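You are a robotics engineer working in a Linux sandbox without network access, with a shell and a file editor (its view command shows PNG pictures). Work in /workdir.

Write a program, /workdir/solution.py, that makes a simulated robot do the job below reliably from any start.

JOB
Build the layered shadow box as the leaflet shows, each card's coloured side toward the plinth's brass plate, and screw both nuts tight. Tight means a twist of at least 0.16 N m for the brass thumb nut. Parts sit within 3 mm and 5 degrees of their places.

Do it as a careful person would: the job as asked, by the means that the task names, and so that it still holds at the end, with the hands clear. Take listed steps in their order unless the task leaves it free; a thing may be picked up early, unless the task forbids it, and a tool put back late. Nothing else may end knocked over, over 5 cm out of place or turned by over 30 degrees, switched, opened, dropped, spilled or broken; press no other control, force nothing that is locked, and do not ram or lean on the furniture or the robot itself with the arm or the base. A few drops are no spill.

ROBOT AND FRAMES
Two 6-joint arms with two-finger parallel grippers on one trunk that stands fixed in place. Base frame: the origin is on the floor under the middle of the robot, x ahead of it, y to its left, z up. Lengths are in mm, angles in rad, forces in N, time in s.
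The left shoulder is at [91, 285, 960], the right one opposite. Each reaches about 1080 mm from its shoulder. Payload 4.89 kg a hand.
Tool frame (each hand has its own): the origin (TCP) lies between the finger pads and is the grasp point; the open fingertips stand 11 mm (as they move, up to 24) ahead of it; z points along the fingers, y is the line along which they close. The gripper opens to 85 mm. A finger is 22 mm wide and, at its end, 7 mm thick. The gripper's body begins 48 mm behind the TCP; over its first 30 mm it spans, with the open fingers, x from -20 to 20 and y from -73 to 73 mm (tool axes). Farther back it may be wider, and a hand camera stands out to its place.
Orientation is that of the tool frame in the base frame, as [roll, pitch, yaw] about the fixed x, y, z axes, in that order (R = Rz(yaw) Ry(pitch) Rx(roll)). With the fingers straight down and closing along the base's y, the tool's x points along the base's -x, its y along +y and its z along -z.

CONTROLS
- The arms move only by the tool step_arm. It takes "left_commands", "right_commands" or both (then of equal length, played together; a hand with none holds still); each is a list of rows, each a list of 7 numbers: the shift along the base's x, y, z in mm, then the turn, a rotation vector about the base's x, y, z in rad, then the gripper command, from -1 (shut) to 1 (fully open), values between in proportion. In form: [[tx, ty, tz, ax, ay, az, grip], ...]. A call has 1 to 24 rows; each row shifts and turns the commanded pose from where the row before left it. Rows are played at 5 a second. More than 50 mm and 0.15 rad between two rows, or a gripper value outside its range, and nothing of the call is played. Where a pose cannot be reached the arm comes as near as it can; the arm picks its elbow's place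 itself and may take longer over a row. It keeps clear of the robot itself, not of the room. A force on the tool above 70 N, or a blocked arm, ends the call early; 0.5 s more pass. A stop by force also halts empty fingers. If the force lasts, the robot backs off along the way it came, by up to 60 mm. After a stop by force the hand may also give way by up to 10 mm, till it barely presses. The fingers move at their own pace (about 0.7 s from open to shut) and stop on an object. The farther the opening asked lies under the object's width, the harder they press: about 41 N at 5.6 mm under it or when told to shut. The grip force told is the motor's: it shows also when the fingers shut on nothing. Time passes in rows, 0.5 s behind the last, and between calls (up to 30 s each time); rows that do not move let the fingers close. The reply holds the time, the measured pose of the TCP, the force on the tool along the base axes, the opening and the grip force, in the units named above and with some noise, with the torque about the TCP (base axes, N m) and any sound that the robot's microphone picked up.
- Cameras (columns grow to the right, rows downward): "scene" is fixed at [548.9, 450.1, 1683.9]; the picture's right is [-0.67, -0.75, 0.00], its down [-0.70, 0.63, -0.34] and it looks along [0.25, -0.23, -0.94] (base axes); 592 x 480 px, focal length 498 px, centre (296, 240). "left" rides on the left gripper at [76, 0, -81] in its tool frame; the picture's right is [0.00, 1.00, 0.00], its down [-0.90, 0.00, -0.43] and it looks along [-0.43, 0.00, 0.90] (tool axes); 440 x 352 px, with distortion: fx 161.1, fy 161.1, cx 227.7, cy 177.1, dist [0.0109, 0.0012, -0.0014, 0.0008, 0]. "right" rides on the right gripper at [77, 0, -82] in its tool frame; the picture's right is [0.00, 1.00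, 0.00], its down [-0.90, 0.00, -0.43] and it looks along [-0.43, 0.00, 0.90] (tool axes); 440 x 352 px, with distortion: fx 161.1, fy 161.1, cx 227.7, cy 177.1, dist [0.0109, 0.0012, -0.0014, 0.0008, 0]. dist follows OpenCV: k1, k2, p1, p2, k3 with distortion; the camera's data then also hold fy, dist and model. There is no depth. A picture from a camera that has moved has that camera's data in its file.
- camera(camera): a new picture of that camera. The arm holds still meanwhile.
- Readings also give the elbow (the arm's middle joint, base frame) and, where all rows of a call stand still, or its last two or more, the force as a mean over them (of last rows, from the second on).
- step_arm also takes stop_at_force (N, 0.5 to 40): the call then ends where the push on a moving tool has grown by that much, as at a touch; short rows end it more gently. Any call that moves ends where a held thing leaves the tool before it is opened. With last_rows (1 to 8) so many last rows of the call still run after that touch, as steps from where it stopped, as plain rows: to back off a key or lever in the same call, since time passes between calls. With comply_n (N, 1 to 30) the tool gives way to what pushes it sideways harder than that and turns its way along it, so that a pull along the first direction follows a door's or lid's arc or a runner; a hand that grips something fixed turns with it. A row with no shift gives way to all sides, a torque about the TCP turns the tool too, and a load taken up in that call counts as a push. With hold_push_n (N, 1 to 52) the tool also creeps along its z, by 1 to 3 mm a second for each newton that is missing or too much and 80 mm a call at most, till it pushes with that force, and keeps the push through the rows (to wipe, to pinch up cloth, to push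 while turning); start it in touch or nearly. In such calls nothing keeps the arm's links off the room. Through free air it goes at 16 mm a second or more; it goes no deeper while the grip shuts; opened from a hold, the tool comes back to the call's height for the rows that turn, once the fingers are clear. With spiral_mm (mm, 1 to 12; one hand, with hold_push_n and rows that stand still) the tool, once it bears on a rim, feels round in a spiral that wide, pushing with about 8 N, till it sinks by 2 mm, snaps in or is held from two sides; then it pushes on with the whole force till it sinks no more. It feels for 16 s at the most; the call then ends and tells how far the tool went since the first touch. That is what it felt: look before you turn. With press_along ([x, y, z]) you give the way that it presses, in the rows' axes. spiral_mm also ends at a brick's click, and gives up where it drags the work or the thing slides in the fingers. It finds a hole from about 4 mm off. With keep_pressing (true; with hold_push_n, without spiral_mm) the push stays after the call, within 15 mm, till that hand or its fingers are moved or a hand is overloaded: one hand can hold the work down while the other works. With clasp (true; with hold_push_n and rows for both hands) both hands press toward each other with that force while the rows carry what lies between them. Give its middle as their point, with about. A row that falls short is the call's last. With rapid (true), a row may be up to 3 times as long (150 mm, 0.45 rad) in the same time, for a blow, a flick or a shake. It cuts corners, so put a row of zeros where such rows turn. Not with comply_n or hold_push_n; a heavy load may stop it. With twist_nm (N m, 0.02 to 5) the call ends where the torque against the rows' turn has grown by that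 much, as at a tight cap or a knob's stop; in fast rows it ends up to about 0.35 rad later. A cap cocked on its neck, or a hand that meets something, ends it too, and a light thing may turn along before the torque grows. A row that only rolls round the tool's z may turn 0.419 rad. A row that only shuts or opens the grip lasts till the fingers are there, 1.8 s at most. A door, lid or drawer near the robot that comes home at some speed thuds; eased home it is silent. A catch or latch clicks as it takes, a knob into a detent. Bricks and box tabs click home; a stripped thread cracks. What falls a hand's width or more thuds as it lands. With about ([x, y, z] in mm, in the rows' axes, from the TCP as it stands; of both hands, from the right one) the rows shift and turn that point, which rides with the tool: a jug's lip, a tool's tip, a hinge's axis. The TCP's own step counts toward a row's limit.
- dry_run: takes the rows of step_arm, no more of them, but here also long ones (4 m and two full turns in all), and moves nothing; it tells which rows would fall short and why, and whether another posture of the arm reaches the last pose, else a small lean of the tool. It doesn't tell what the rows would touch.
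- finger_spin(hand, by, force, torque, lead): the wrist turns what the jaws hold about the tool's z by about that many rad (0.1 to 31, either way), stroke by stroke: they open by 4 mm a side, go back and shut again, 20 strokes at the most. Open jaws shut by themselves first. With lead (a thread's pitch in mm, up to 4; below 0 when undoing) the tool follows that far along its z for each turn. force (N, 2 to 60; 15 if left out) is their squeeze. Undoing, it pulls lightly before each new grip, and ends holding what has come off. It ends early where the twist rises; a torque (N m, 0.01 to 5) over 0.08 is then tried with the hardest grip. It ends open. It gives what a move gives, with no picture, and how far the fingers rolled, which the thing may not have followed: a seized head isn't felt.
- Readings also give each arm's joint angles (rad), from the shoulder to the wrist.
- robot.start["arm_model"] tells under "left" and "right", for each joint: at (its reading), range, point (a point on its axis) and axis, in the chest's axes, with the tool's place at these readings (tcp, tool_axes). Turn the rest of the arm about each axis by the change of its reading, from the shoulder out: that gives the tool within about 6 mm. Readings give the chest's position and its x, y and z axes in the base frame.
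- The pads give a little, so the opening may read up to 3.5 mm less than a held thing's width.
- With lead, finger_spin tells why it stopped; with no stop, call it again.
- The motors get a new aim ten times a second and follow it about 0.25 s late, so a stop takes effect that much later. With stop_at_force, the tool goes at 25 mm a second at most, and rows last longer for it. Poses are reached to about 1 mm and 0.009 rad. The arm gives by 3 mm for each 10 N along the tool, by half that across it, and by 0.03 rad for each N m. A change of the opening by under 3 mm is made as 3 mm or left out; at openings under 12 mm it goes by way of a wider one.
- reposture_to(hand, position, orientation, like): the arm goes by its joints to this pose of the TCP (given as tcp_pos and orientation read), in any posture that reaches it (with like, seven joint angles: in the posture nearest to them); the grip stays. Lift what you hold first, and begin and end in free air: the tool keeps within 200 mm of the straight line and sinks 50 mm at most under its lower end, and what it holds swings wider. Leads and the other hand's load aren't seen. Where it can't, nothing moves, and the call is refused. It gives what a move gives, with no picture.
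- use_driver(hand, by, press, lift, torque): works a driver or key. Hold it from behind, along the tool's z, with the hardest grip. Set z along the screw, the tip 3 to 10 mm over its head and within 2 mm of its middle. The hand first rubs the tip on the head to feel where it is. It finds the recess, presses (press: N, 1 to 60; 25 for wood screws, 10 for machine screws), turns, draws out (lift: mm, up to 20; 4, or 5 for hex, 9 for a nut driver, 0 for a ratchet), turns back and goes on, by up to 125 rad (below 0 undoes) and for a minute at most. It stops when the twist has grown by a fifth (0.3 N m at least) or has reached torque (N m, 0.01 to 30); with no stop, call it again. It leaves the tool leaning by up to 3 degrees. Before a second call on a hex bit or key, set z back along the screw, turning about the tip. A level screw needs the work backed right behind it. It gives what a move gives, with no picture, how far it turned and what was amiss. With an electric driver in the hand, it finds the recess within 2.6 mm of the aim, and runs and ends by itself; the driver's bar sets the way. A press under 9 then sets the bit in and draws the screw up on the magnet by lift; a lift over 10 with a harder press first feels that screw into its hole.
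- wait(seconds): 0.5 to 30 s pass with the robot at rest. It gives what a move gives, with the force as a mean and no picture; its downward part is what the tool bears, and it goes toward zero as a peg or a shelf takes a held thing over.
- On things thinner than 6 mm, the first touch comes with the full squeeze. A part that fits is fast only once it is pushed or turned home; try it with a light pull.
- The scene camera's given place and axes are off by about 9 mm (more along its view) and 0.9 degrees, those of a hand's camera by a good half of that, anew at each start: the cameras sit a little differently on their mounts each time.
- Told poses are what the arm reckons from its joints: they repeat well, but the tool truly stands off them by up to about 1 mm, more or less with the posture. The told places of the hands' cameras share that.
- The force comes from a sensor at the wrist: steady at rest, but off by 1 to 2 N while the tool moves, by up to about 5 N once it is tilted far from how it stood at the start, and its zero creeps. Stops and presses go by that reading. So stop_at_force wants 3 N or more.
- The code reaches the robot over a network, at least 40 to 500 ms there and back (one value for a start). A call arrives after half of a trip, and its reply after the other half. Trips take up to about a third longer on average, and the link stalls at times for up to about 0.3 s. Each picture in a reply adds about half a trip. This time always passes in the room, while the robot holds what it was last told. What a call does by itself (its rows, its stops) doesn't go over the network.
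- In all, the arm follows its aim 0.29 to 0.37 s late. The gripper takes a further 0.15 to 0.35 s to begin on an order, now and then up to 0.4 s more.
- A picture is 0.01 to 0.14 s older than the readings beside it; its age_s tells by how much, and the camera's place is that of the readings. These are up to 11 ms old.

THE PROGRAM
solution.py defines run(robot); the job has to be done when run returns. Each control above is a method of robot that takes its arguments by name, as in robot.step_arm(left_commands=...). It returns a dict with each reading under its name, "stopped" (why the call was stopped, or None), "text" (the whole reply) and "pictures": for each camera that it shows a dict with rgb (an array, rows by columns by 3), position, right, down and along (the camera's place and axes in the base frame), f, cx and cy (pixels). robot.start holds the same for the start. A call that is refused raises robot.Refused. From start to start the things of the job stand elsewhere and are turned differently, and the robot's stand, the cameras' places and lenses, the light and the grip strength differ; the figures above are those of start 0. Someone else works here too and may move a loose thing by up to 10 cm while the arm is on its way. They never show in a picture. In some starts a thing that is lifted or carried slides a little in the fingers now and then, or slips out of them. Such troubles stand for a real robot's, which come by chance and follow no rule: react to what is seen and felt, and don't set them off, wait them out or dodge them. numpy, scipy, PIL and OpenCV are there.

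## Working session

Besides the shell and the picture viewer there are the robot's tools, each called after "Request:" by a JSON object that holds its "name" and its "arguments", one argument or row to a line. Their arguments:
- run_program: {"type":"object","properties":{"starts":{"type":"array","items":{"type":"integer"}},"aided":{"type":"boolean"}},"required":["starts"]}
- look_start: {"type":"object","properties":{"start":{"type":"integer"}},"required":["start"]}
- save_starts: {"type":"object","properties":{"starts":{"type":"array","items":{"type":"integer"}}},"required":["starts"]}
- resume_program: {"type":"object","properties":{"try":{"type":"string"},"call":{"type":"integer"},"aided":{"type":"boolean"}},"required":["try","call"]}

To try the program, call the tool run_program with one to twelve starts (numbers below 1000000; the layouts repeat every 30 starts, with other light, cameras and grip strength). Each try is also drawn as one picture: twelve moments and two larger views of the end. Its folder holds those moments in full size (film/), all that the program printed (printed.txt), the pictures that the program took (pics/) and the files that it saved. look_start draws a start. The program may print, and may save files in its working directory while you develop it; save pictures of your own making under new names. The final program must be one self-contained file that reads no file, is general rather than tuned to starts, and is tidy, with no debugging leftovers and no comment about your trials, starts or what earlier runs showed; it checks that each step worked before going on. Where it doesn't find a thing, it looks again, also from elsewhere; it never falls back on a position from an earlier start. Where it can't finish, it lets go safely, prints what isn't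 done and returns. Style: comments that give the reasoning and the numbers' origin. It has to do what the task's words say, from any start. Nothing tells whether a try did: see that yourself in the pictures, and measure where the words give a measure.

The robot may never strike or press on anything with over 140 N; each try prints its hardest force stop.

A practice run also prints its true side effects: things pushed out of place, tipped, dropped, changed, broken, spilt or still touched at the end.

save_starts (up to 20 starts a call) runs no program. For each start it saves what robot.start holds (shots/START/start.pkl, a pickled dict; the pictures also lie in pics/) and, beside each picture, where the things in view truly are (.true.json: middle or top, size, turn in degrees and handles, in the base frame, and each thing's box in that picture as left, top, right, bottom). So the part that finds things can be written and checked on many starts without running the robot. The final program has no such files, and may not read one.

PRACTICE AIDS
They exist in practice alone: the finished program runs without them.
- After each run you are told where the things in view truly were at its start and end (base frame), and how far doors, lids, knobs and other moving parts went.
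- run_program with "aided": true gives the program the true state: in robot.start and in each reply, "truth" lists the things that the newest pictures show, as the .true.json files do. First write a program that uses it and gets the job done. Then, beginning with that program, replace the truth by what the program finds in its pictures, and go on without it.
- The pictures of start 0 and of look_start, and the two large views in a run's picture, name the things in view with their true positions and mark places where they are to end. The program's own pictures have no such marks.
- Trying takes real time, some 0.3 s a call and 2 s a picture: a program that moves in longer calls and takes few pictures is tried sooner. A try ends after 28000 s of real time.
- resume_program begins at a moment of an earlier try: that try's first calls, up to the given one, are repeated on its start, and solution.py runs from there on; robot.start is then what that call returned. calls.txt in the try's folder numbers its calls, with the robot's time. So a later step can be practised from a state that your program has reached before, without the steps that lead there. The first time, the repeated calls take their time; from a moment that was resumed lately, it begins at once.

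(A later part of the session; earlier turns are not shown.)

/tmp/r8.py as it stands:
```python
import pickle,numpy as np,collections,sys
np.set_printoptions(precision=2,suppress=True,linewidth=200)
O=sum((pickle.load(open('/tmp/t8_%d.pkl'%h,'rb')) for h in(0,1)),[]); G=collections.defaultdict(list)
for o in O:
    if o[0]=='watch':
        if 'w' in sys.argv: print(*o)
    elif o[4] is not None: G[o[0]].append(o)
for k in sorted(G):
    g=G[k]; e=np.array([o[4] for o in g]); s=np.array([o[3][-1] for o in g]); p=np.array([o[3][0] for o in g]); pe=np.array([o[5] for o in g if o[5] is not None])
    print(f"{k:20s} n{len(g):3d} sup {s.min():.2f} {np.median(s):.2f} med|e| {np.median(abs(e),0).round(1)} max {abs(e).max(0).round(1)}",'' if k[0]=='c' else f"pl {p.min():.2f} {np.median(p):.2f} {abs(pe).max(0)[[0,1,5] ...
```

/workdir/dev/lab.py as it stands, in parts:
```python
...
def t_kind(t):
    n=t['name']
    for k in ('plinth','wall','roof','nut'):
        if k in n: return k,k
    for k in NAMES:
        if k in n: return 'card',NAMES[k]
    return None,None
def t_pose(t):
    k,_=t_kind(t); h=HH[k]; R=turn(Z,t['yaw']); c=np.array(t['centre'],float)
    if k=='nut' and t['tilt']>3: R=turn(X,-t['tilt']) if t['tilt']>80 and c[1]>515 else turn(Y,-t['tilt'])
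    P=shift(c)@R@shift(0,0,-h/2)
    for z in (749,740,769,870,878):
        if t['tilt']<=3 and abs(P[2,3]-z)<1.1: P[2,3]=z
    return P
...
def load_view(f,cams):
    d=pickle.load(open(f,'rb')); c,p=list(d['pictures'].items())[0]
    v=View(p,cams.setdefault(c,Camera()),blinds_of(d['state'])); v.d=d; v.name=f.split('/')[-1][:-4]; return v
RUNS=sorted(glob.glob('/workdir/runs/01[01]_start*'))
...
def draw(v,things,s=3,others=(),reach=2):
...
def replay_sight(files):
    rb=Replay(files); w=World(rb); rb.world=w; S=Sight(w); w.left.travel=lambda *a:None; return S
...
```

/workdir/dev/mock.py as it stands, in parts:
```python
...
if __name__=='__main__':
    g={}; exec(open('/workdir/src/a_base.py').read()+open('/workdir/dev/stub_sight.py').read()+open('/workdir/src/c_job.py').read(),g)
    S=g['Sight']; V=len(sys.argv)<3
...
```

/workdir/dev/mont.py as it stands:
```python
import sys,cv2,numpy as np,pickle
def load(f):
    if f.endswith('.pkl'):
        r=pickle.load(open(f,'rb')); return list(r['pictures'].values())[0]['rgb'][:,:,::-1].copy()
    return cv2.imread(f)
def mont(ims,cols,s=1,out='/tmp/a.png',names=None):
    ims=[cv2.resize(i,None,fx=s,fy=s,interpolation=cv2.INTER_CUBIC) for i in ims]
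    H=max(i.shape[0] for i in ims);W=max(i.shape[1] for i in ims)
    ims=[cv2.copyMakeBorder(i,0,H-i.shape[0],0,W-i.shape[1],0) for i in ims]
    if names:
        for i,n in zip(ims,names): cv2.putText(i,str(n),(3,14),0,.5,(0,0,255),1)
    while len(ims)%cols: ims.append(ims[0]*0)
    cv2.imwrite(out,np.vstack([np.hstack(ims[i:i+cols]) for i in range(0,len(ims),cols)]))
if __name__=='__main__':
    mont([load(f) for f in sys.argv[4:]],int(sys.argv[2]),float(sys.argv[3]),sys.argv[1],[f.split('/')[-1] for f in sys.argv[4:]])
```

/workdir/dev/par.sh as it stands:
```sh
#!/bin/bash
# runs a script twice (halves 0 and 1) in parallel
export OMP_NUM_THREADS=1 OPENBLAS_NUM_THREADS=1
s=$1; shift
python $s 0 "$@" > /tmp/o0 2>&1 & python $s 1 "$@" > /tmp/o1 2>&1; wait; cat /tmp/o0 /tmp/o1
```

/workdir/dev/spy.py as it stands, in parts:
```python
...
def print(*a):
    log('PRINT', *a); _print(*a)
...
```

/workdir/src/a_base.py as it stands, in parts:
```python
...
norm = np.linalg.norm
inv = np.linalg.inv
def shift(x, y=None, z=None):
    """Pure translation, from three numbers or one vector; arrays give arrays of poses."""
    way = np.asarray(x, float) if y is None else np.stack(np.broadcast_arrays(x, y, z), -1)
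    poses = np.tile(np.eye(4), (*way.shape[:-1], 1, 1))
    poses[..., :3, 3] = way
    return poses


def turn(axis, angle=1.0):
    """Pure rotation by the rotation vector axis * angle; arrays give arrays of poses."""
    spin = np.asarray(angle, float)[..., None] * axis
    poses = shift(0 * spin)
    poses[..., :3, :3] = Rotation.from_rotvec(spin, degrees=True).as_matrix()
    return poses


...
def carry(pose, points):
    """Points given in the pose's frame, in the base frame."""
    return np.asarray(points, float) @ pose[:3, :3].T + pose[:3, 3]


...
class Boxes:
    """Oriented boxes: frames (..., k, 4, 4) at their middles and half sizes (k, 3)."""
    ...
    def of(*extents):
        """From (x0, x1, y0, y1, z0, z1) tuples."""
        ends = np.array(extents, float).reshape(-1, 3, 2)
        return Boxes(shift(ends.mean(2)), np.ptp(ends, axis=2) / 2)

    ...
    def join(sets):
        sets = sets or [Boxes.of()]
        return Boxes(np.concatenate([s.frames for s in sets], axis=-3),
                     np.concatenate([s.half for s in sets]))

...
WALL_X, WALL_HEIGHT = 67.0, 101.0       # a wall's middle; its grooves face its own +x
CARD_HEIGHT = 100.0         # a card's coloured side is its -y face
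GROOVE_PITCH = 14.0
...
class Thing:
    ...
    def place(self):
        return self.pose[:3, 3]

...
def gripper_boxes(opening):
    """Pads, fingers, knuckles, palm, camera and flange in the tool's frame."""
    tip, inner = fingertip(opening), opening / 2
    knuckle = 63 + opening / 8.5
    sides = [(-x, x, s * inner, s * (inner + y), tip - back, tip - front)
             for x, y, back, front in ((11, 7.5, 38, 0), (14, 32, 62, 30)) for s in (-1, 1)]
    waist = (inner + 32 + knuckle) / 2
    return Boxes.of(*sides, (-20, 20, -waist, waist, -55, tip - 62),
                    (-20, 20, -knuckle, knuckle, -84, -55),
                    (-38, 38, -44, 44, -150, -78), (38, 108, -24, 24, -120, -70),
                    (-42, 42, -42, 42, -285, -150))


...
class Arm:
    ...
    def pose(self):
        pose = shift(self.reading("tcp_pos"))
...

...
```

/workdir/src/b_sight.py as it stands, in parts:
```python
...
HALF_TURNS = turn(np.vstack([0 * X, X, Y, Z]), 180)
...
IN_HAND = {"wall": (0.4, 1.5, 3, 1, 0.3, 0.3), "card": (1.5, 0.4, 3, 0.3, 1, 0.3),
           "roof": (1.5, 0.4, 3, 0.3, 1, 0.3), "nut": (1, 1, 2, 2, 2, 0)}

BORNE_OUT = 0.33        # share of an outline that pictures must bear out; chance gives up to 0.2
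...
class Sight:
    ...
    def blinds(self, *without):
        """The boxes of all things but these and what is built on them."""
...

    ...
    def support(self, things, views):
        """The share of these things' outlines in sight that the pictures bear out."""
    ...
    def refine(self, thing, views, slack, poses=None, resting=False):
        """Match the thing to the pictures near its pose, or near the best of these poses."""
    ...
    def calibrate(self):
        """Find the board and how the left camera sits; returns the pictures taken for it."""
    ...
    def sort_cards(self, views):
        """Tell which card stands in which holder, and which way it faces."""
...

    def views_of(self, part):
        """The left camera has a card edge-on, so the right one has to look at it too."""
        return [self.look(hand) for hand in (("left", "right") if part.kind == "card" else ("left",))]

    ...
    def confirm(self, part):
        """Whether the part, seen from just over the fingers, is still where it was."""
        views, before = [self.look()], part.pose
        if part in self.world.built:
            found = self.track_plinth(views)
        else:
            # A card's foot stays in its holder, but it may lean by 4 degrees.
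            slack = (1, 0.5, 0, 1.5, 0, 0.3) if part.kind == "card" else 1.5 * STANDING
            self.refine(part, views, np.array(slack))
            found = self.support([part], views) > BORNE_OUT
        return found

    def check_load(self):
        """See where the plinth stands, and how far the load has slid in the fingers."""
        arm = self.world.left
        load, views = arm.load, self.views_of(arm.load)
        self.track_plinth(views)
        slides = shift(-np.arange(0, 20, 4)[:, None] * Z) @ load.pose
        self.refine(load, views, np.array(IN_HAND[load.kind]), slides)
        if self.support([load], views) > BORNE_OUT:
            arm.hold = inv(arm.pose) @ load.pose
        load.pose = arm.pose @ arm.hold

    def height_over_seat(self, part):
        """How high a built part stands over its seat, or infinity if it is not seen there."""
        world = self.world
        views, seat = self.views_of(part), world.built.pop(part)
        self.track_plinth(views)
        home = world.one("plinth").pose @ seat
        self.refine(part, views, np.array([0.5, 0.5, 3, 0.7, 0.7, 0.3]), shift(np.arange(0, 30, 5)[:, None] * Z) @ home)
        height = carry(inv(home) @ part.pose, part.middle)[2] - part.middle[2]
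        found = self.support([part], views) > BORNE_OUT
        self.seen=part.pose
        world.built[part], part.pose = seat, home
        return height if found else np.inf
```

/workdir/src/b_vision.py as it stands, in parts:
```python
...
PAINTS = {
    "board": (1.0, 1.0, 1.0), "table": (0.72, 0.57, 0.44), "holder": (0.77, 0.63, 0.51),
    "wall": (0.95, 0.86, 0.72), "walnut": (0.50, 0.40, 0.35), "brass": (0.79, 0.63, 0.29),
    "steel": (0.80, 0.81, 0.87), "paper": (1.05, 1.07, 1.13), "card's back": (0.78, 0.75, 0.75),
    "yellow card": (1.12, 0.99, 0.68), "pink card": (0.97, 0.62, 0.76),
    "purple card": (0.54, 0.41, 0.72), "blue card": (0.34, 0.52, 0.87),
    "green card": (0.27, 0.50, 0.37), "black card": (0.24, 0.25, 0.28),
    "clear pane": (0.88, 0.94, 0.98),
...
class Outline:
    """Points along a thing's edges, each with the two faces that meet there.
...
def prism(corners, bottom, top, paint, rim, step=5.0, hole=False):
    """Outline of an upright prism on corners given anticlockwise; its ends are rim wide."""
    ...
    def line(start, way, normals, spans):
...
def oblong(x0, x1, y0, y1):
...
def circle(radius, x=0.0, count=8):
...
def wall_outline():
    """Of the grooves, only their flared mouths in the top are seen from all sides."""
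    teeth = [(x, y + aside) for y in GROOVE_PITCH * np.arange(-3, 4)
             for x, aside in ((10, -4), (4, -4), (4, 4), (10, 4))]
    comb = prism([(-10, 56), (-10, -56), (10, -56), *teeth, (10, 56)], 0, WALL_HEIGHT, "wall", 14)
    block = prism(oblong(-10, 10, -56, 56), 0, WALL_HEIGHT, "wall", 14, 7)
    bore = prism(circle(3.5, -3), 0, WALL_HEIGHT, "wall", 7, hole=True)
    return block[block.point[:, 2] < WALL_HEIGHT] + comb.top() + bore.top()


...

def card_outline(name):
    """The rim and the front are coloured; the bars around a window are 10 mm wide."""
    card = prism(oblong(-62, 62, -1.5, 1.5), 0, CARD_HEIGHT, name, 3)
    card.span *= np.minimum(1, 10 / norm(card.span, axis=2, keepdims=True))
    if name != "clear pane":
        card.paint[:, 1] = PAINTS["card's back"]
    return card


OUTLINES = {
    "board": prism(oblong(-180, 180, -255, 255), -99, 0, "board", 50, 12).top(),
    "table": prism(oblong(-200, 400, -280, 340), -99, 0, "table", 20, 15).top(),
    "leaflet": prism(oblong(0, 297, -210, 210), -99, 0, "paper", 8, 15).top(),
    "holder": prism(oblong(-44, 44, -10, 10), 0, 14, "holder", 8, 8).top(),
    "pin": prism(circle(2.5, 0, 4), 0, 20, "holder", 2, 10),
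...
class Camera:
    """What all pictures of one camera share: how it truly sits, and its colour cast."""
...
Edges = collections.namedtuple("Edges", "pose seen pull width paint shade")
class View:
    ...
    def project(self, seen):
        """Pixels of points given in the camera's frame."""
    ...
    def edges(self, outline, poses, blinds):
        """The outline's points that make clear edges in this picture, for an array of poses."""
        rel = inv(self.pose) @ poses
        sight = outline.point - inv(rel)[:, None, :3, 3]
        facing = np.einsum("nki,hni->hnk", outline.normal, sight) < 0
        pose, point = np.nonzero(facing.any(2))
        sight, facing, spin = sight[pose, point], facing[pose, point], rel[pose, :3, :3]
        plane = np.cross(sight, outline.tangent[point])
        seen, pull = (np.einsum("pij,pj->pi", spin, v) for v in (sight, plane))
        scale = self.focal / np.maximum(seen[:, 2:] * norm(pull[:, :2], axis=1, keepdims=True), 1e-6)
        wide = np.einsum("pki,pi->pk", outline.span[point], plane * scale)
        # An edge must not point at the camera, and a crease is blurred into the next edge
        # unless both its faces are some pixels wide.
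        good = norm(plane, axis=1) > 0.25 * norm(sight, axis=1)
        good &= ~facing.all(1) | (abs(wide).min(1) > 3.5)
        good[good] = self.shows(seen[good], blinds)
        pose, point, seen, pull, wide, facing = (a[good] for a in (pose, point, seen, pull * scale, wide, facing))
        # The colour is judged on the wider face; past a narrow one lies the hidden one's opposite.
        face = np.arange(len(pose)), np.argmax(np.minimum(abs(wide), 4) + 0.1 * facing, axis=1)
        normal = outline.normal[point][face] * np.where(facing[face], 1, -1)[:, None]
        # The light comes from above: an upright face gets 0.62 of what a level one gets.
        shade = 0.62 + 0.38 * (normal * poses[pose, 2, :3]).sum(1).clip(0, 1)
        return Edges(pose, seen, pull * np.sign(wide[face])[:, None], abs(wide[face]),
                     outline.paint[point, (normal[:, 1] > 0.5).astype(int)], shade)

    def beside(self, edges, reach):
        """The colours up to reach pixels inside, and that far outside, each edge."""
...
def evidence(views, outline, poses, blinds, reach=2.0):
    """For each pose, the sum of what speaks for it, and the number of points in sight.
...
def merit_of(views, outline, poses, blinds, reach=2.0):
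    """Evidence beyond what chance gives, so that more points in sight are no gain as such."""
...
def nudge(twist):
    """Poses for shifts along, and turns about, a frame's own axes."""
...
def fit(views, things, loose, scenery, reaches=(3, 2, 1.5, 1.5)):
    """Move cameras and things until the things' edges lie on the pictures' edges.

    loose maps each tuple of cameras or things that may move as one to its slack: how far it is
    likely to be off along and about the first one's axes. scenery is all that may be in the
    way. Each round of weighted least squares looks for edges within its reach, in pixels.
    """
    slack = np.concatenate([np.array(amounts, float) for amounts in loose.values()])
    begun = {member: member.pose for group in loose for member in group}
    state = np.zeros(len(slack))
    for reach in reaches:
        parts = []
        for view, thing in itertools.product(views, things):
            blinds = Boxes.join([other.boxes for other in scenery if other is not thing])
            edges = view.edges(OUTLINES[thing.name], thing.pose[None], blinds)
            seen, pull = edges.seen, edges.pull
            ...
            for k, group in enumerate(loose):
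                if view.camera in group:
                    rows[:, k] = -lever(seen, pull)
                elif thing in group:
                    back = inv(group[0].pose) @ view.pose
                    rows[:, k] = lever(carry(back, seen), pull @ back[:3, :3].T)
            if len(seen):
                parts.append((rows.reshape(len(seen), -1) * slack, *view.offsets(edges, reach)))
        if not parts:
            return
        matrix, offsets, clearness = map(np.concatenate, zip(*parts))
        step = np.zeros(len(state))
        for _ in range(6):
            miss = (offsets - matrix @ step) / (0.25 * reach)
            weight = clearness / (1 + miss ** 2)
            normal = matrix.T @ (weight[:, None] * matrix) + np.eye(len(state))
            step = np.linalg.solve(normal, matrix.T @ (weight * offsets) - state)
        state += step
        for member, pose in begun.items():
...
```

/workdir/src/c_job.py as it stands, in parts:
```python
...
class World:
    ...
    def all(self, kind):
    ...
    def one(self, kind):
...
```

View /tmp/a.png

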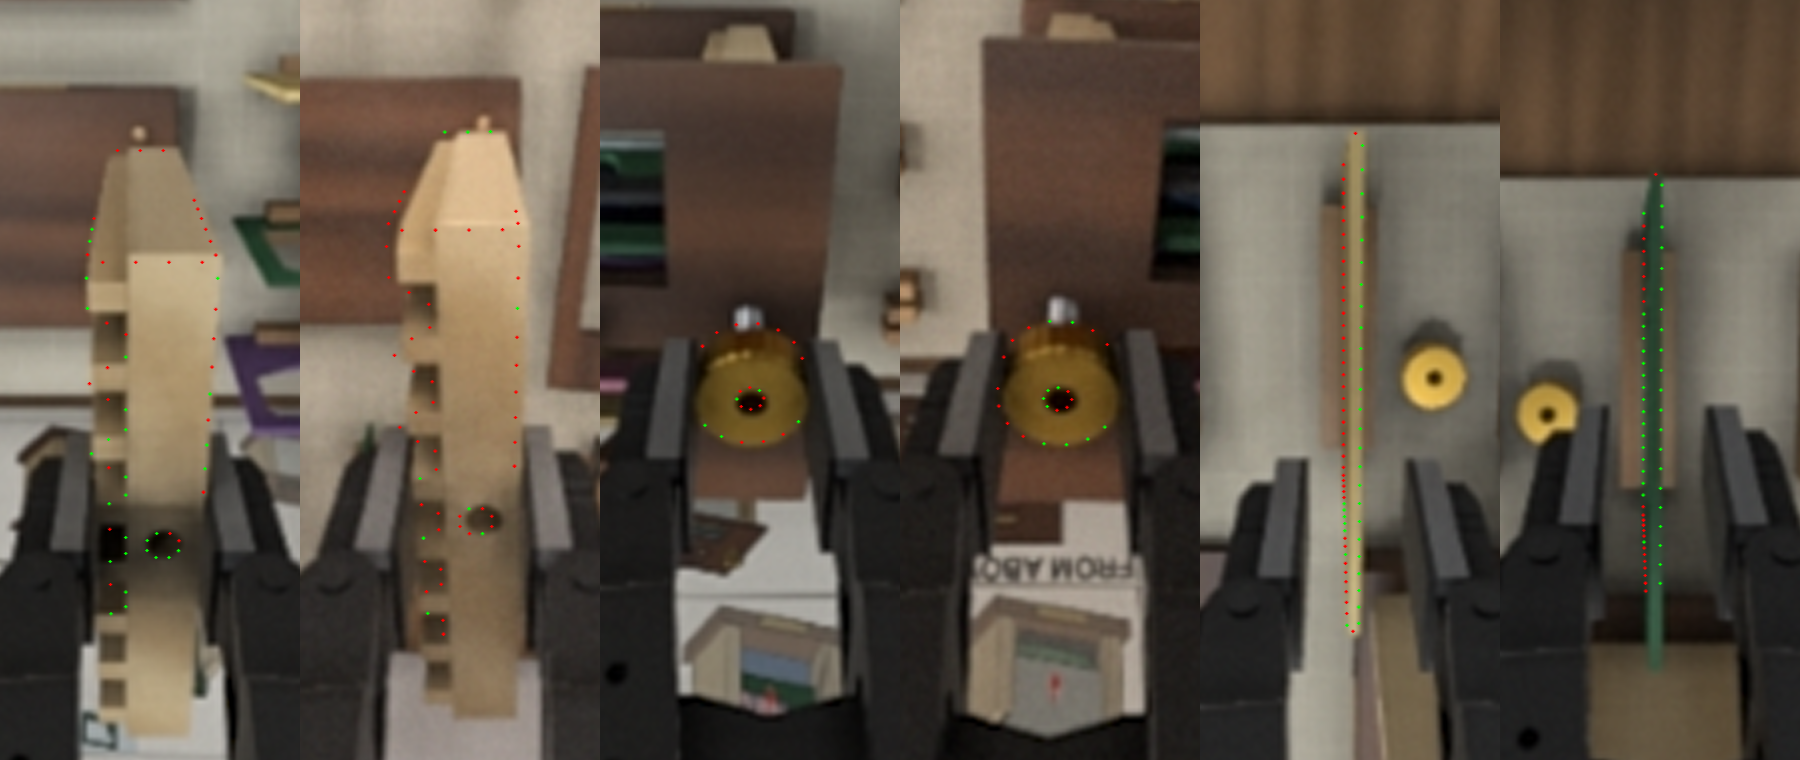

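```bash
cd /workdir; python - <<'EOF'
p='src/a_base.py'; s=open(p).read()
old=s[s.index("    sides = [(-x, x, s * inner"):s.index("                    (-20, 20, -knuckle, knuckle, -84, -55),")]
new='''    sides = [(-x, x, s * inner, s * (inner + y), back, front) for s in (-1, 1)
             for x, y, back, front in ((11, 7.5, tip - 38, tip), (14, 32, tip - 62, tip - 30),
                                       (20, 16 + (knuckle - inner) / 2, -55, tip - 62))]
    return Boxes.of(*sides, (-20, 20, -inner, inner, -55, -48),
'''
s=s.replace(old,new); open(p,'w').write(s)
p='src/b_vision.py'; s=open(p).read()
old=s[s.index("    teeth = [(x, y + aside)"):s.index("    bore = prism(circle(3.5, -3)")]
new='''    teeth = [(x, y + aside) for y in GROOVE_PITCH * np.arange(-3, 4)
             for x, aside in ((10, -4.4), (4, -4.4), (4, 4.4), (10, 4.4))]
    back = [(10, 52), (4, 52), (4, 56), (-10, 56), (-10, -56), (4, -56), (4, -52), (10, -52)]
    comb = prism(back + teeth, 0, WALL_HEIGHT, "wall", 14)
    block = prism(back, 0, WALL_HEIGHT, "wall", 14, 7)
'''
s=s.replace(old,new)
s=s.replace('''        return Edges(pose, seen, pull * np.sign(wide[face])[:, None], abs(wide[face]),
                     outline.paint[point, (normal[:, 1] > 0.5).astype(int)], shade)
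''','''        # Colour is blurred more than brightness, so a face under 4 pixels wide looks greyer.
        wide, paint = wide[face][:, None], outline.paint[point, (normal[:, 1] > 0.5).astype(int)]
        paint += (paint.mean(1, keepdims=True) - paint) * np.clip(0.5 - abs(wide) / 8, 0, 0.35)
        return Edges(pose, seen, pull * np.sign(wide), abs(wide[:, 0]), paint, shade)
''')
s=s.replace('''    way. Each round of weighted least squares looks for edges within its reach, in pixels.
''','''    way. Each round of weighted least squares looks for edges within its reach, in pixels.
    Returns from 0 to 1 how well the edges agree in the end.
''')
s=s.replace('''        if not parts:
            return
''','''        if not parts:
            return 0.0
''')
s=s.rstrip('\n')+"\n    return weight.mean()\n"
open(p,'w').write(s)
p='src/b_sight.py'; s=open(p).read()
s=s.replace('''    def views_of(self, part):''','''    def refit(self, part, views, slack, heights):
        """Fit the part from each of these heights over its pose, and keep the best fit."""
        fits = []
        for part.pose in shift(np.outer(heights, Z)) @ part.pose:
            fits.append((fit(views, [part], {(part,): slack}, self.world.things), part.pose))
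        self.score, part.pose = max(fits, key=lambda option: option[0])
        return self.support([part], views) > BORNE_OUT

    def views_of(self, part):''')
s=s.replace('''        slides = shift(-np.arange(0, 20, 4)[:, None] * Z) @ load.pose
        self.refine(load, views, np.array(IN_HAND[load.kind]), slides)
        if self.support([load], views) > BORNE_OUT:
''','''        if self.refit(load, views, IN_HAND[load.kind], range(0, -20, -4)):
''')
s=s.replace('''        self.refine(part, views, np.array([0.5, 0.5, 3, 0.7, 0.7, 0.3]), shift(np.arange(0, 30, 5)[:, None] * Z) @ home)
''','''        part.pose = home
        found = self.refit(part, views, (0.5, 0.5, 3, 0.7, 0.7, 0.3), range(0, 30, 5))
''').replace('''        found = self.support([part], views) > BORNE_OUT
        self.seen''','''        self.seen''')
s=s.replace('''            self.refine(part, views, np.array(slack))
            found = self.support([part], views) > BORNE_OUT
''','''            found = self.refit(part, views, slack, [0])
''').replace('"nut": (1, 1, 2, 2, 2, 0)','"nut": (1, 1, 0.5, 1, 1, 0)')
open(p,'w').write(s)
EOF
cat >> /tmp/r8.py <<'EOF'
if 'o' in sys.argv:
    for k in sorted(G):
        for o in G[k]:
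            if not k.startswith('seated') or not(k.endswith('card') or k.endswith('pane')):
                if abs(o[4][:3]).max()>3.5 or o[3].min()<.3: print(k,o[1],o[2],o[3],o[4].round(1))
EOF
dev/par.sh /tmp/t8.py; python /tmp/r8.py o
```

```text
confirm black card   n 12 sup 0.25 0.43 med|e| [0.3 0.7 0.  0.  0.3 0.1] max [0.5 1.8 0.  0.  0.7 0.3]  0.0s
confirm blue card    n 11 sup 0.16 0.62 med|e| [0.5 0.5 0.  0.  0.2 0.2] max [1.2 2.  0.  0.  1.  0.4]  0.0s
confirm clear pane   n 12 sup 0.62 0.69 med|e| [0.3 0.7 0.  0.  0.4 0.1] max [1.2 1.5 0.  0.  1.1 0.1]  0.0s
confirm green card   n 12 sup 0.23 0.36 med|e| [0.4 0.9 0.  0.  0.4 0.1] max [0.6 1.7 0.  0.  0.7 0.4]  0.0s
confirm nut          n 47 sup 0.00 0.52 med|e| [0.5 0.7 0.  0.  0.  0. ] max [26.5 15.9  1.   0.   4.   0. ]  0.0s
confirm pink card    n 11 sup 0.39 0.46 med|e| [0.4 0.6 0.  0.  0.5 0.1] max [0.7 1.5 0.  0.  0.8 0.3]  0.0s
confirm purple card  n 11 sup 0.37 0.67 med|e| [0.3 0.5 0.  0.  0.5 0.1] max [0.8 1.8 0.  0.  0.8 0.3]  0.0s
confirm roof         n 12 sup 0.07 0.53 med|e| [0.7 0.5 0.  0.  0.  0.1] max [14.6 68.7  0.   0.   0.   0.3]  0.0s
confirm wall         n 35 sup 0.46 0.79 med|e| [0.9 0.4 0.  0.  0.  0.1] max [8.9 1.6 5.2 0.2 1.2 1.2]  0.0s
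confirm yellow card  n 11 sup 0.27 0.42 med|e| [0.3 0.8 0.  0.  0.5 0.1] max [0.6 1.8 0.  0.  0.7 0.2]  0.0s
hover black card     n 11 sup 0.67 0.80 med|e| [0.3 0.3 0.5 0.2 0.1 0.1] max [1.5 0.9 1.2 0.5 0.5 0.4] pl 0.54 0.61 [1.3 1.5 0.5] 0.3s
hover blue card      n 12 sup 0.54 0.72 med|e| [0.5 0.2 0.6 0.2 0.2 0.1] max [1.2 0.6 1.4 0.6 0.7 0.4] pl 0.51 0.54 [1.3 1.9 0.3] 0.2s
hover clear pane     n 11 sup 0.45 0.61 med|e| [0.3 0.6 0.8 0.1 0.2 0.1] max [0.8 1.  1.2 0.8 0.3 0.2] pl 0.55 0.57 [1.4 1.5 0.4] 0.3s
hover green card     n 12 sup 0.48 0.70 med|e| [0.8 0.3 0.5 0.2 0.2 0.1] max [1.3 0.8 1.5 0.6 0.6 0.8] pl 0.56 0.60 [1.2 1.  0.7] 0.2s
hover nut            n 22 sup 0.34 0.50 med|e| [0.5 0.3 0.5 0.1 0.1 0. ] max [2.3 1.5 4.2 0.5 0.3 0. ] pl 0.31 0.54 [1.7 3.1 1.2] 0.2s
hover pink card      n 11 sup 0.69 0.79 med|e| [0.3 0.3 0.6 0.2 0.1 0.1] max [0.7 0.7 1.7 0.4 0.5 0.3] pl 0.57 0.59 [0.7 1.2 0.6] 0.2s
hover purple card    n 14 sup 0.62 0.82 med|e| [0.6 0.5 0.8 0.2 0.2 0.2] max [1.6 0.9 1.2 0.6 0.5 0.4] pl 0.53 0.60 [1.1 0.8 0.7] 0.2s
hover roof           n 12 sup 0.58 0.62 med|e| [0.5 0.7 1.6 0.2 0.1 0.1] max [1.2 1.6 2.1 0.7 0.5 0.4] pl 0.43 0.58 [1.4 3.  0.7] 0.2s
hover wall           n 28 sup 0.53 0.67 med|e| [0.6 0.5 1.2 0.2 0.3 0.1] max [1.9 1.7 2.1 0.7 0.8 0.5] pl 0.41 0.58 [1.4 2.1 0.5] 0.1s
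hover yellow card    n 11 sup 0.71 0.77 med|e| [0.4 0.5 0.7 0.1 0.1 0.2] max [1.2 0.9 1.6 0.6 0.4 0.4] pl 0.65 0.67 [0.8 0.8 0.5] 0.2s
seated black card    n 11 sup 0.60 0.72 med|e| [0.8 0.4 0.  0.  0.2 0.1] max [ 1.3  2.5 24.9  0.1  0.6  0.3] pl 0.54 0.66 [1.3 1.4 0.3] 0.1s
seated blue card     n 11 sup 0.54 0.76 med|e| [0.6 0.7 0.2 0.  0.2 0.2] max [ 1.4  2.4 19.9  0.   0.3  0.4] pl 0.48 0.53 [1.3 2.3 0.6] 0.1s
seated clear pane    n 11 sup 0.57 0.74 med|e| [0.8 1.1 0.4 0.  0.2 0.2] max [1.4 2.4 9.8 0.  0.6 0.4] pl 0.49 0.56 [1.6 1.4 0.4] 0.1s
seated green card    n 11 sup 0.53 0.62 med|e| [0.9 0.2 0.1 0.  0.2 0.1] max [1.8 2.  0.3 0.1 0.5 0.3] pl 0.52 0.64 [1.3 1.4 0.3] 0.1s
seated nut           n 21 sup 0.17 0.53 med|e| [0.6 0.6 0.4 0.1 0.  0. ] max [ 1.9  3.6 20.8  0.2  0.1  0. ] pl 0.32 0.58 [2.4 4.6 2.1] 0.2s
seated pink card     n 11 sup 0.35 0.52 med|e| [0.5 0.6 0.2 0.  0.2 0.2] max [1.2 2.3 0.5 0.  0.5 0.5] pl 0.50 0.53 [0.8 1.9 0.5] 0.1s
seated purple card   n 11 sup 0.66 0.84 med|e| [0.6 0.5 0.3 0.  0.2 0.1] max [ 1.4  1.5 19.5  0.2  0.3  0.4] pl 0.49 0.60 [1.3 1.2 0.4] 0.1s
seated roof          n 11 sup 0.35 0.54 med|e| [0.3 1.2 1.4 0.1 0.1 0.1] max [ 0.8  3.9 15.5  0.2  0.3  0.7] pl 0.52 0.58 [1.4 2.9 0.5] 0.2s
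seated wall          n 25 sup 0.61 0.79 med|e| [0.5 0.7 0.8 0.3 0.2 0.1] max [1.6 2.5 1.6 0.8 0.4 0.4] pl 0.44 0.62 [1.5 3.3 0.5] 0.1s
seated yellow card   n 11 sup 0.23 0.55 med|e| [0.4 0.4 0.1 0.  0.3 0.2] max [1.2 2.1 0.4 0.1 0.7 0.6] pl 0.60 0.63 [0.7 1.6 0.7] 0.1s
confirm black card 38 032 [0.25] [ 0.5  0.8 -0.  -0.   0.3  0.3]
confirm blue card 38 024 [0.16] [ 0.   0.5 -0.   0.   0.1 -0.2]
confirm green card 49 030 [0.28] [ 0.4  0.3 -0.   0.   0.7 -0.3]
confirm green card 49 032 [0.23] [ 0.   0.3 -0.  -0.   0.7  0. ]
confirm green card 54 029 [0.24] [ 0.5  0.8 -0.  -0.  -0.1 -0.1]
confirm nut t0 045 [0.03] [-26.5  15.9   0.    0.    0.    0. ]
confirm nut t0 054 [0.27] [-0.5  0.5  0.   0.   0.   0. ]
confirm nut 31 045 [0.24] [-0.   0.  -0.1  0.   0.   0. ]
confirm nut 31 047 [0.] [ 0.  -0.6  1.   0.   0.   0. ]
confirm nut 48 048 [0.23] [ 1.1  0.  -0.3  0.   0.   0. ]
confirm nut 48 050 [0.] [ 0.  -1.  -0.2  0.   0.   0. ]
confirm roof t3 040 [0.07] [-14.6  68.7   0.    0.    0.   -0.1]
confirm wall 57 011 [0.51] [-8.9  1.4  5.2  0.2 -1.2 -1.1]
confirm wall 57 013 [0.51] [-8.9  1.4  5.2  0.2 -1.2 -1.2]
confirm wall 57 015 [0.51] [-8.9  1.3  5.2  0.2 -1.2 -1.1]
confirm wall 57 017 [0.5] [-8.8  1.6  5.2  0.2 -1.2 -1.2]
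confirm yellow card 47 012 [0.27] [ 0.3 -0.4 -0.   0.  -0.1  0.1]
hover nut 58 050 [0.44 0.42] [ 2.2  0.8 -4.1 -0.5  0.2  0. ]
hover nut 58 053 [0.55 0.38] [ 2.3  0.1 -4.2 -0.   0.1  0. ]
seated nut 31 051 [0.32 0.38] [-1.8 -1.2  4.1 -0.1  0.   0. ]
seated nut 38 049 [0.55 0.2 ] [ 0.9 -1.6 20.8 -0.   0.   0. ]
seated nut 51 053 [0.35 0.17] [-0.2 -3.6  0.4  0.   0.   0. ]
seated roof t0 042 [0.6  0.36] [-0.2  2.9 15.5  0.2 -0.1  0.4]
seated roof 31 042 [0.57 0.35] [ 0.2  3.9  1.4  0.1 -0.1 -0.1]
```

```bash
cd /workdir; cat > /tmp/v2.py <<'EOF'
exec(open('/workdir/dev/lab.py').read())
cal={}
for h in(0,1): cal.update(pickle.load(open('/tmp/selfcal%d.pkl'%h,'rb')))
O=sum((pickle.load(open('/tmp/t8_%d.pkl'%h,'rb')) for h in(0,1)),[])
for k in('hover roof','seated roof','hover wall','seated wall'): print(k,np.array([o[4][2] for o in O if o[0]==k]).round(1))
ims=[]
for run,pat,name in [a.split(':') for a in sys.argv[1:]]:
    run=[r for r in RUNS if r.endswith('start'+run)][0]; f=sorted(glob.glob(run+'/'+pat+'*'))[0]
    c=Camera(); c.pose,c.white=cal[run]; v=load_view(f,{'left':c}); T=[Thing(t_kind(t)[1],t_kind(t)[0],t_pose(t)) for t in v.d['truth'] if t_kind(t)[0]]
    tcp=v.d['state']['left_tcp_pos']; t=min([t for t in T if name in t.name],key=lambda t:norm(t.place-tcp)); p0=t.pose
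    for dz in range(0,30,5):
        t.pose=shift(dz*Z)@p0; sc=fit([v],[t],{(t,):(.5,.5,3,.7,.7,.3)},T); i,n=evidence([v],OUTLINES[t.name],t.pose[None],Boxes.join([o.boxes for o in T if o is not t])); print(dz,round(sc,2),(i/n).round(2),n,(t.place-p0[:3,3]).round(1),end=' | ')
    print(); t.pose=p0
    im=draw(v,[t],3,[o for o in T if o is not t]); ims.append(im[150:900,330:1020])
mont(ims,len(ims))
EOF
python /tmp/v2.py 0:*seated_roof:roof 48:*hover_roof:roof 38:049:nut
```

```text
hover roof [1.6 1.6 2.1 1.5 1.5 2.  1.5 1.2 1.4 1.8 1.3 1.9]
seated roof [15.5  1.4  1.6  1.6  1.1  1.   1.6  1.4  1.7  1.3  1.3]
hover wall [1.1 0.8 1.2 0.9 1.4 0.5 1.3 1.1 0.6 0.8 1.3 1.5 1.3 0.9 1.4 2.1 1.7 0.6 1.2 1.4 1.2 1.1 1.9 0.4 1.  1.4 1.3 1. ]
seated wall [0.7 0.5 0.6 1.  0.9 0.6 1.2 0.7 1.4 1.2 1.  0.7 0.3 0.9 1.1 0.8 0.8 0.8 0.5 1.6 1.  1.3 0.8 1.1 0.5]
0 0.38 [0.53] [196.] [0.5 0.2 0.9] | 5 0.38 [0.52] [196.] [0.5 0.2 1.1] | 10 0.19 [0.42] [185.] [ 0.2  0.1 13.5] | 15 0.2 [0.41] [184.] [-0.2  0.  14.7] | 20 0.21 [0.4] [184.] [-0.6 -0.  16.6] | 25 0.09 [0.2] [180.] [ 0.1 -0.1 23.7] | 
0 0.51 [0.59] [159.] [0.4 0.7 1.6] | 5 0.5 [0.59] [159.] [0.4 0.7 1.7] | 10 0.2 [0.28] [152.] [ 0.3  0.2 10. ] | 15 0.18 [0.29] [150.] [-0.3  0.1 12.2] | 20 0.11 [0.22] [147.] [ 0.1 -0.3 19.1] | 25 0.12 [0.22] [144.] [-0.1 -0.7 25.5] | 
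0 0.25 [0.45] [28.] [ 0.1 -0.1  0.7] | 5 0.18 [0.51] [28.] [-0.1 -0.1  2. ] | 10 0.11 [0.27] [28.] [ 0.  -0.1 10.2] | 15 0.07 [0.22] [28.] [-0.   0.  14.3] | 20 0.08 [0.16] [28.] [ 0.   0.  21.4] | 25 0.05 [0.15] [28.] [-0.1 -0.  22.5] | 
```

View /tmp/a.png

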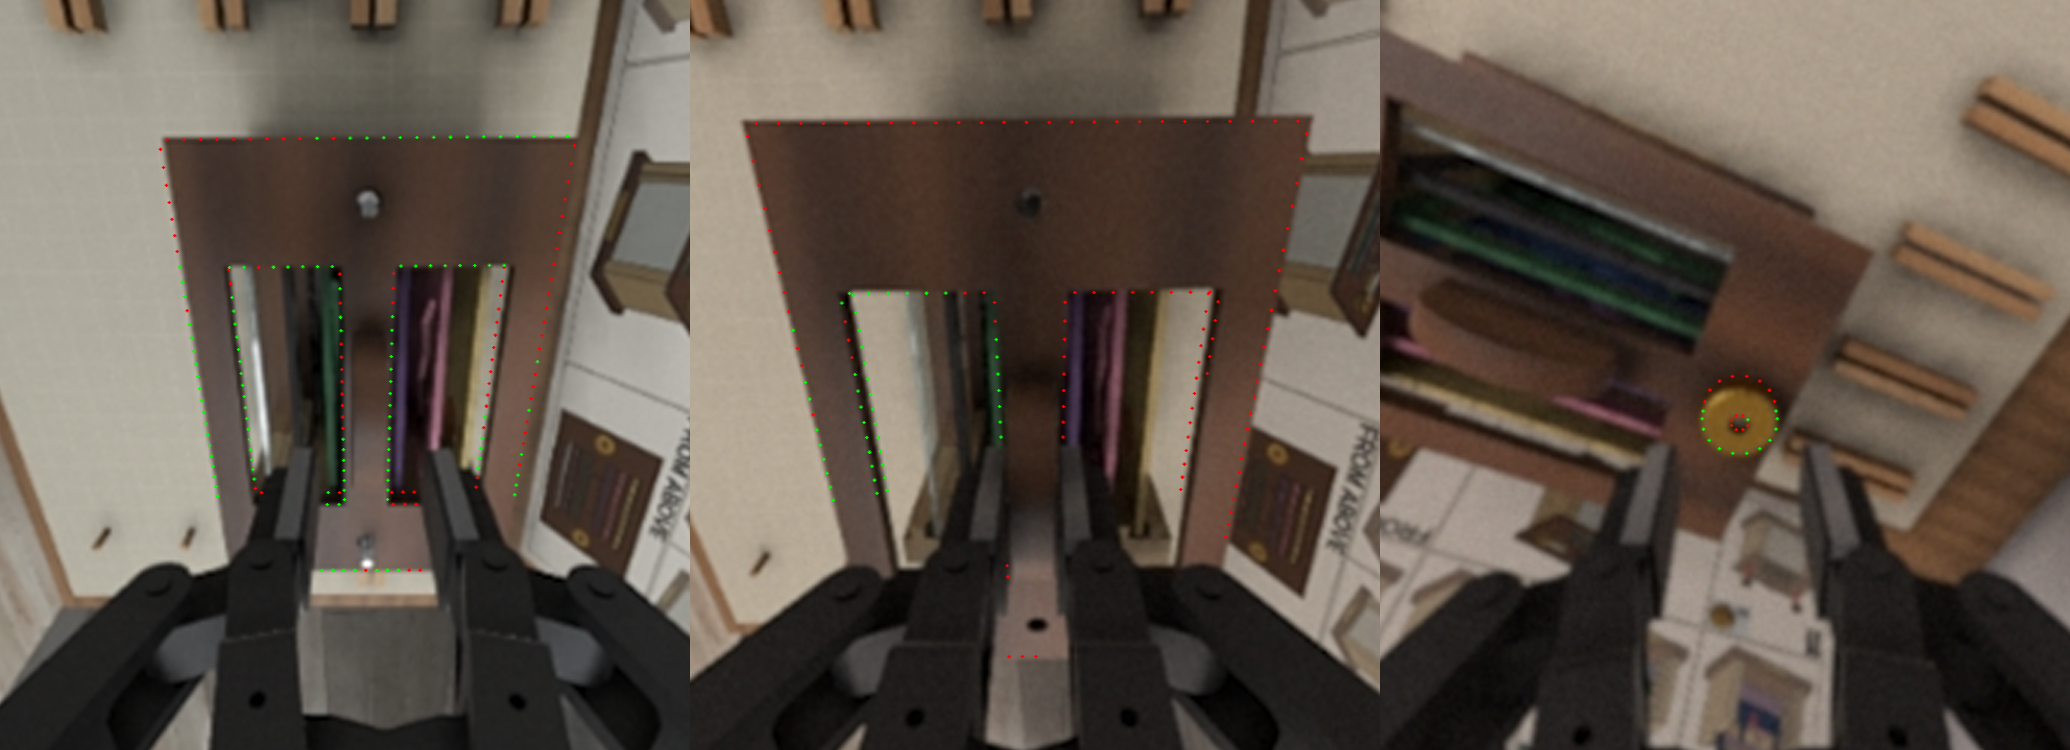

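```bash
cd /workdir; cat > /tmp/v3.py <<'EOF'
exec(open('/workdir/dev/lab.py').read())
O=sum((pickle.load(open('/tmp/t8_%d.pkl'%h,'rb')) for h in(0,1)),[]); W={o[1]:o[4] for o in O if o[0]=='watch'}
run='/workdir/runs/011_start47'; c=Camera(); c.pose=nudge(W['47']); ims=[]; seen=set()
for f in sorted(glob.glob(run+'/*hover_card_right*')):
    v=load_view(f,{'right':c}); T=[Thing(t_kind(t)[1],t_kind(t)[0],t_pose(t)) for t in v.d['truth'] if t_kind(t)[0]=='card']; t=max(T,key=lambda t:t.place[2])
    if t.name in seen: continue
    seen.add(t.name); s=2; u,w=np.meshgrid(np.arange(-66,66,1/s),np.arange(106,-6,-1/s)); P=np.stack([u,0*u-1.5,w],-1).reshape(-1,3)
    px=v.project(carry(inv(v.pose)@t.pose,P)).reshape(*u.shape,2).astype(np.float32)
    im=(cv2.remap(v.light,px,None,cv2.INTER_CUBIC).clip(0,1)**(1/2.6)*255).astype(np.uint8)[...,::-1].copy()
    for z in range(0,101,10): cv2.line(im,(0,(106-z)*s),(8,(106-z)*s),(0,0,255),1)
    ims.append(im)
mont(ims,7,1)
a=cv2.imread('/tmp/a.png')
fs=sorted(glob.glob('/workdir/runs/012_start61/00[1235]*.pkl')); from mont import load
b=np.hstack([load(f) for f in fs]); b=cv2.copyMakeBorder(b,0,0,0,a.shape[1]-b.shape[1],0); cv2.imwrite('/tmp/a.png',np.vstack([a,b]))
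EOF
python /tmp/v3.py
```

```text
(no output)
```

View /tmp/a.png

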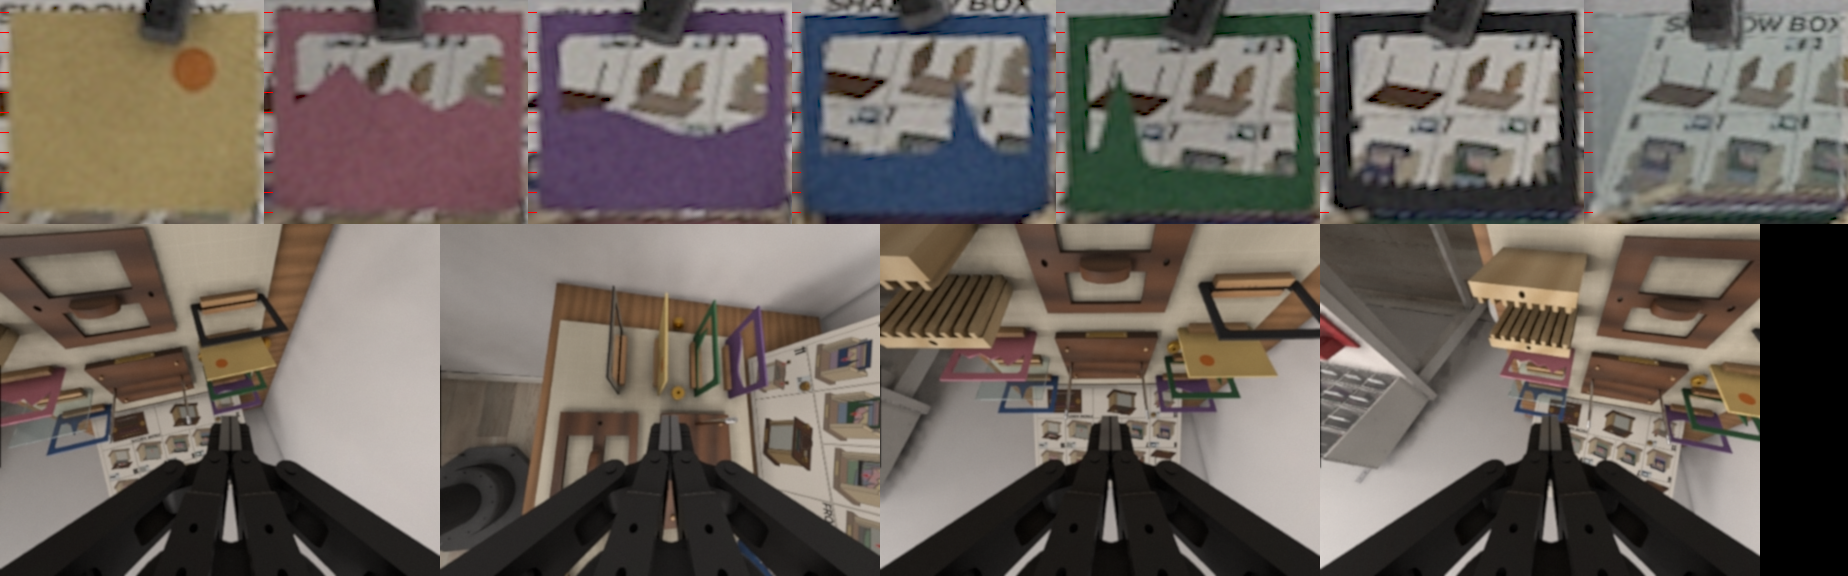

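```bash
cd /workdir; python - <<'EOF'
p='src/b_vision.py'; s=open(p).read()
old=s[s.index("def card_outline(name):"):s.index("OUTLINES = {")]
new='''# The lower edge of each card's window, from left to right as seen from its coloured side.
SKYLINES = {
    "pink card": [(-52, 57), (-25, 73), (-9, 57), (1, 62), (21, 50), (38, 59), (52, 53)],
    "purple card": [(-52, 51), (-28, 51), (22, 37), (52, 47)],
    "blue card": [(-52, 29), (11, 29), (17, 63), (27, 29), (52, 29)],
    "green card": [(-52, 29), (-43, 29), (-34, 70), (-22, 24), (52, 19)],
    "black card": [(-52, 15), (52, 15)],
}


def card_outline(name):
    """The rim and the front are coloured; the bars around a window are 10 mm wide."""
    card = prism(oblong(-62, 62, 0, CARD_HEIGHT), -1.5, 1.5, name, 10)
    if name in SKYLINES:
        card += prism(SKYLINES[name] + [(52, 88.5), (-52, 88.5)], -1.5, 1.5, name, 10, 8, hole=True)
    if name != "clear pane":
        card.paint[:, 1] = PAINTS["card's back"]
    upright = turn(X, 90)[:3, :3].round()
    return Outline(*(array @ upright.T for array in card.arrays[:4]), card.paint)


'''
s=s.replace(old,new); open(p,'w').write(s)
EOF
cat > /tmp/t9.py <<'EOF'
exec(open('/workdir/dev/lab.py').read())
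half=int(sys.argv[1])
for run in (RUNS+sorted(glob.glob('/workdir/runs/012*')))[half::2]:
    files=sorted(glob.glob(run+'/*.pkl')); S=replay_sight(files[:6]); w=S.world
    views=S.calibrate(); S.sort_cards(views); s=run[-2:]
    for c in w.all('card'):
        P=c.pose if c.pose[0,1]>0 else c.pose@HALF_TURNS[3]
        m=merit_of(views,OUTLINES[c.name],P@HALF_TURNS[::3],S.blinds(c)); s+=f" {c.name[:3]}({c.place[0]-w.one('board').place[0]:.0f}) {m[0]:.0f}/{m[1]:.0f}"
    c=w.all('card')[5]; P=c.pose if c.pose[0,1]>0 else c.pose@HALF_TURNS[3]
    e=views[3].edges(OUTLINES[c.name],P[None],S.blinds(c)); i,o=views[3].beside(e,2); k=e.width>3.5
    print(s,np.median(i[k],0))
EOF
dev/par.sh /tmp/t9.py
```

```text
t0 yel(-0) 156/-10 pin(5) 255/-10 pur(140) 193/-45 blu(140) 196/-59 gre(70) 135/-59 bla(-70) 124/13 cle(72) 82/80 [0.23 0.24 0.25]
31 yel(0) 150/-12 pin(5) 245/-14 pur(140) 225/-44 blu(140) 205/-60 gre(70) 174/-59 bla(-70) 134/14 cle(72) 80/79 [0.23 0.23 0.24]
38 yel(-0) 155/-13 pin(5) 233/-17 pur(140) 120/-39 blu(140) 68/-56 gre(70) 50/-52 bla(-70) 47/21 cle(72) 73/72 [0.3  0.3  0.29]
43 yel(0) 159/-10 pin(5) 249/-20 pur(140) 177/-49 blu(140) 155/-59 gre(70) 109/-54 bla(-70) 89/-3 cle(72) 83/82 [0.16 0.16 0.17]
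48 yel(0) 154/-2 pin(5) 208/-30 pur(140) 185/-52 blu(140) 133/-64 gre(70) 112/-59 bla(-70) 123/-3 cle(72) 67/66 [0.21 0.21 0.22]
51 yel(0) 137/-5 pin(5) 221/-28 pur(140) 201/-40 blu(140) 201/-54 gre(70) 168/-62 bla(-70) 121/8 cle(72) 80/80 [0.27 0.27 0.26]
57 yel(0) 144/-1 pin(5) 194/-22 pur(140) 145/-34 blu(140) 89/-57 gre(70) 67/-50 bla(-70) 82/24 cle(72) 77/75 [0.33 0.32 0.3 ]
61 yel(0) 141/-10 pin(5) 208/-27 pur(140) 124/-38 blu(140) 61/-53 gre(70) 44/-47 bla(-70) 58/43 cle(72) 76/76 [0.31 0.29 0.29]
66 yel(0) 159/-15 pin(5) 238/-26 pur(140) 237/-42 blu(140) 199/-58 gre(70) 205/-61 bla(-70) 151/4 cle(72) 84/83 [0.22 0.23 0.24]
t3 yel(0) 144/-9 pin(5) 246/-12 pur(140) 217/-38 blu(140) 212/-61 gre(70) 174/-59 bla(-70) 116/10 cle(72) 83/82 [0.25 0.23 0.23]
37 yel(0) 148/-7 pin(5) 216/-25 pur(140) 219/-52 blu(140) 213/-60 gre(70) 178/-57 bla(-70) 148/10 cle(72) 78/76 [0.25 0.25 0.25]
39 yel(0) 162/-8 pin(5) 217/-17 pur(140) 204/-41 blu(140) 185/-60 gre(70) 164/-51 bla(-70) 109/-9 cle(72) 83/82 [0.24 0.23 0.23]
47 yel(-0) 153/-4 pin(5) 226/-30 pur(140) 207/-48 blu(140) 178/-60 gre(70) 150/-62 bla(-70) 136/13 cle(72) 69/68 [0.22 0.22 0.22]
49 yel(0) 145/-5 pin(5) 214/-17 pur(140) 130/-34 blu(140) 92/-61 gre(70) 74/-46 bla(-70) 102/20 cle(72) 75/73 [0.33 0.29 0.3 ]
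54 yel(-0) 163/1 pin(5) 243/-29 pur(140) 202/-50 blu(140) 188/-61 gre(70) 136/-63 bla(-70) 108/13 cle(72) 85/85 [0.28 0.26 0.28]
58 yel(0) 146/-8 pin(5) 229/-26 pur(140) 216/-42 blu(140) 217/-60 gre(70) 172/-60 bla(-70) 132/12 cle(72) 83/82 [0.23 0.21 0.23]
62 yel(0) 164/-1 pin(5) 237/-30 pur(140) 191/-43 blu(140) 188/-58 gre(70) 137/-61 bla(-70) 99/-7 cle(72) 84/83 [0.25 0.23 0.23]
```

```bash
cd /workdir; sed -i 's/"black card": (0.24, 0.25, 0.28)/"black card": (0.36, 0.36, 0.37)/' src/b_vision.py; dev/par.sh /tmp/t9.py | awk '{printf "%s %s | ", $1, $13}'
```

```text
t0 194/46 | 31 194/46 | 38 138/51 | 43 140/43 | 48 212/24 | 51 159/37 | 57 166/59 | 61 150/75 | 66 166/38 | t3 177/44 | 37 209/40 | 39 174/25 | 47 211/44 | 49 175/53 | 54 184/47 | 58 170/45 | 62 175/23 | 
```

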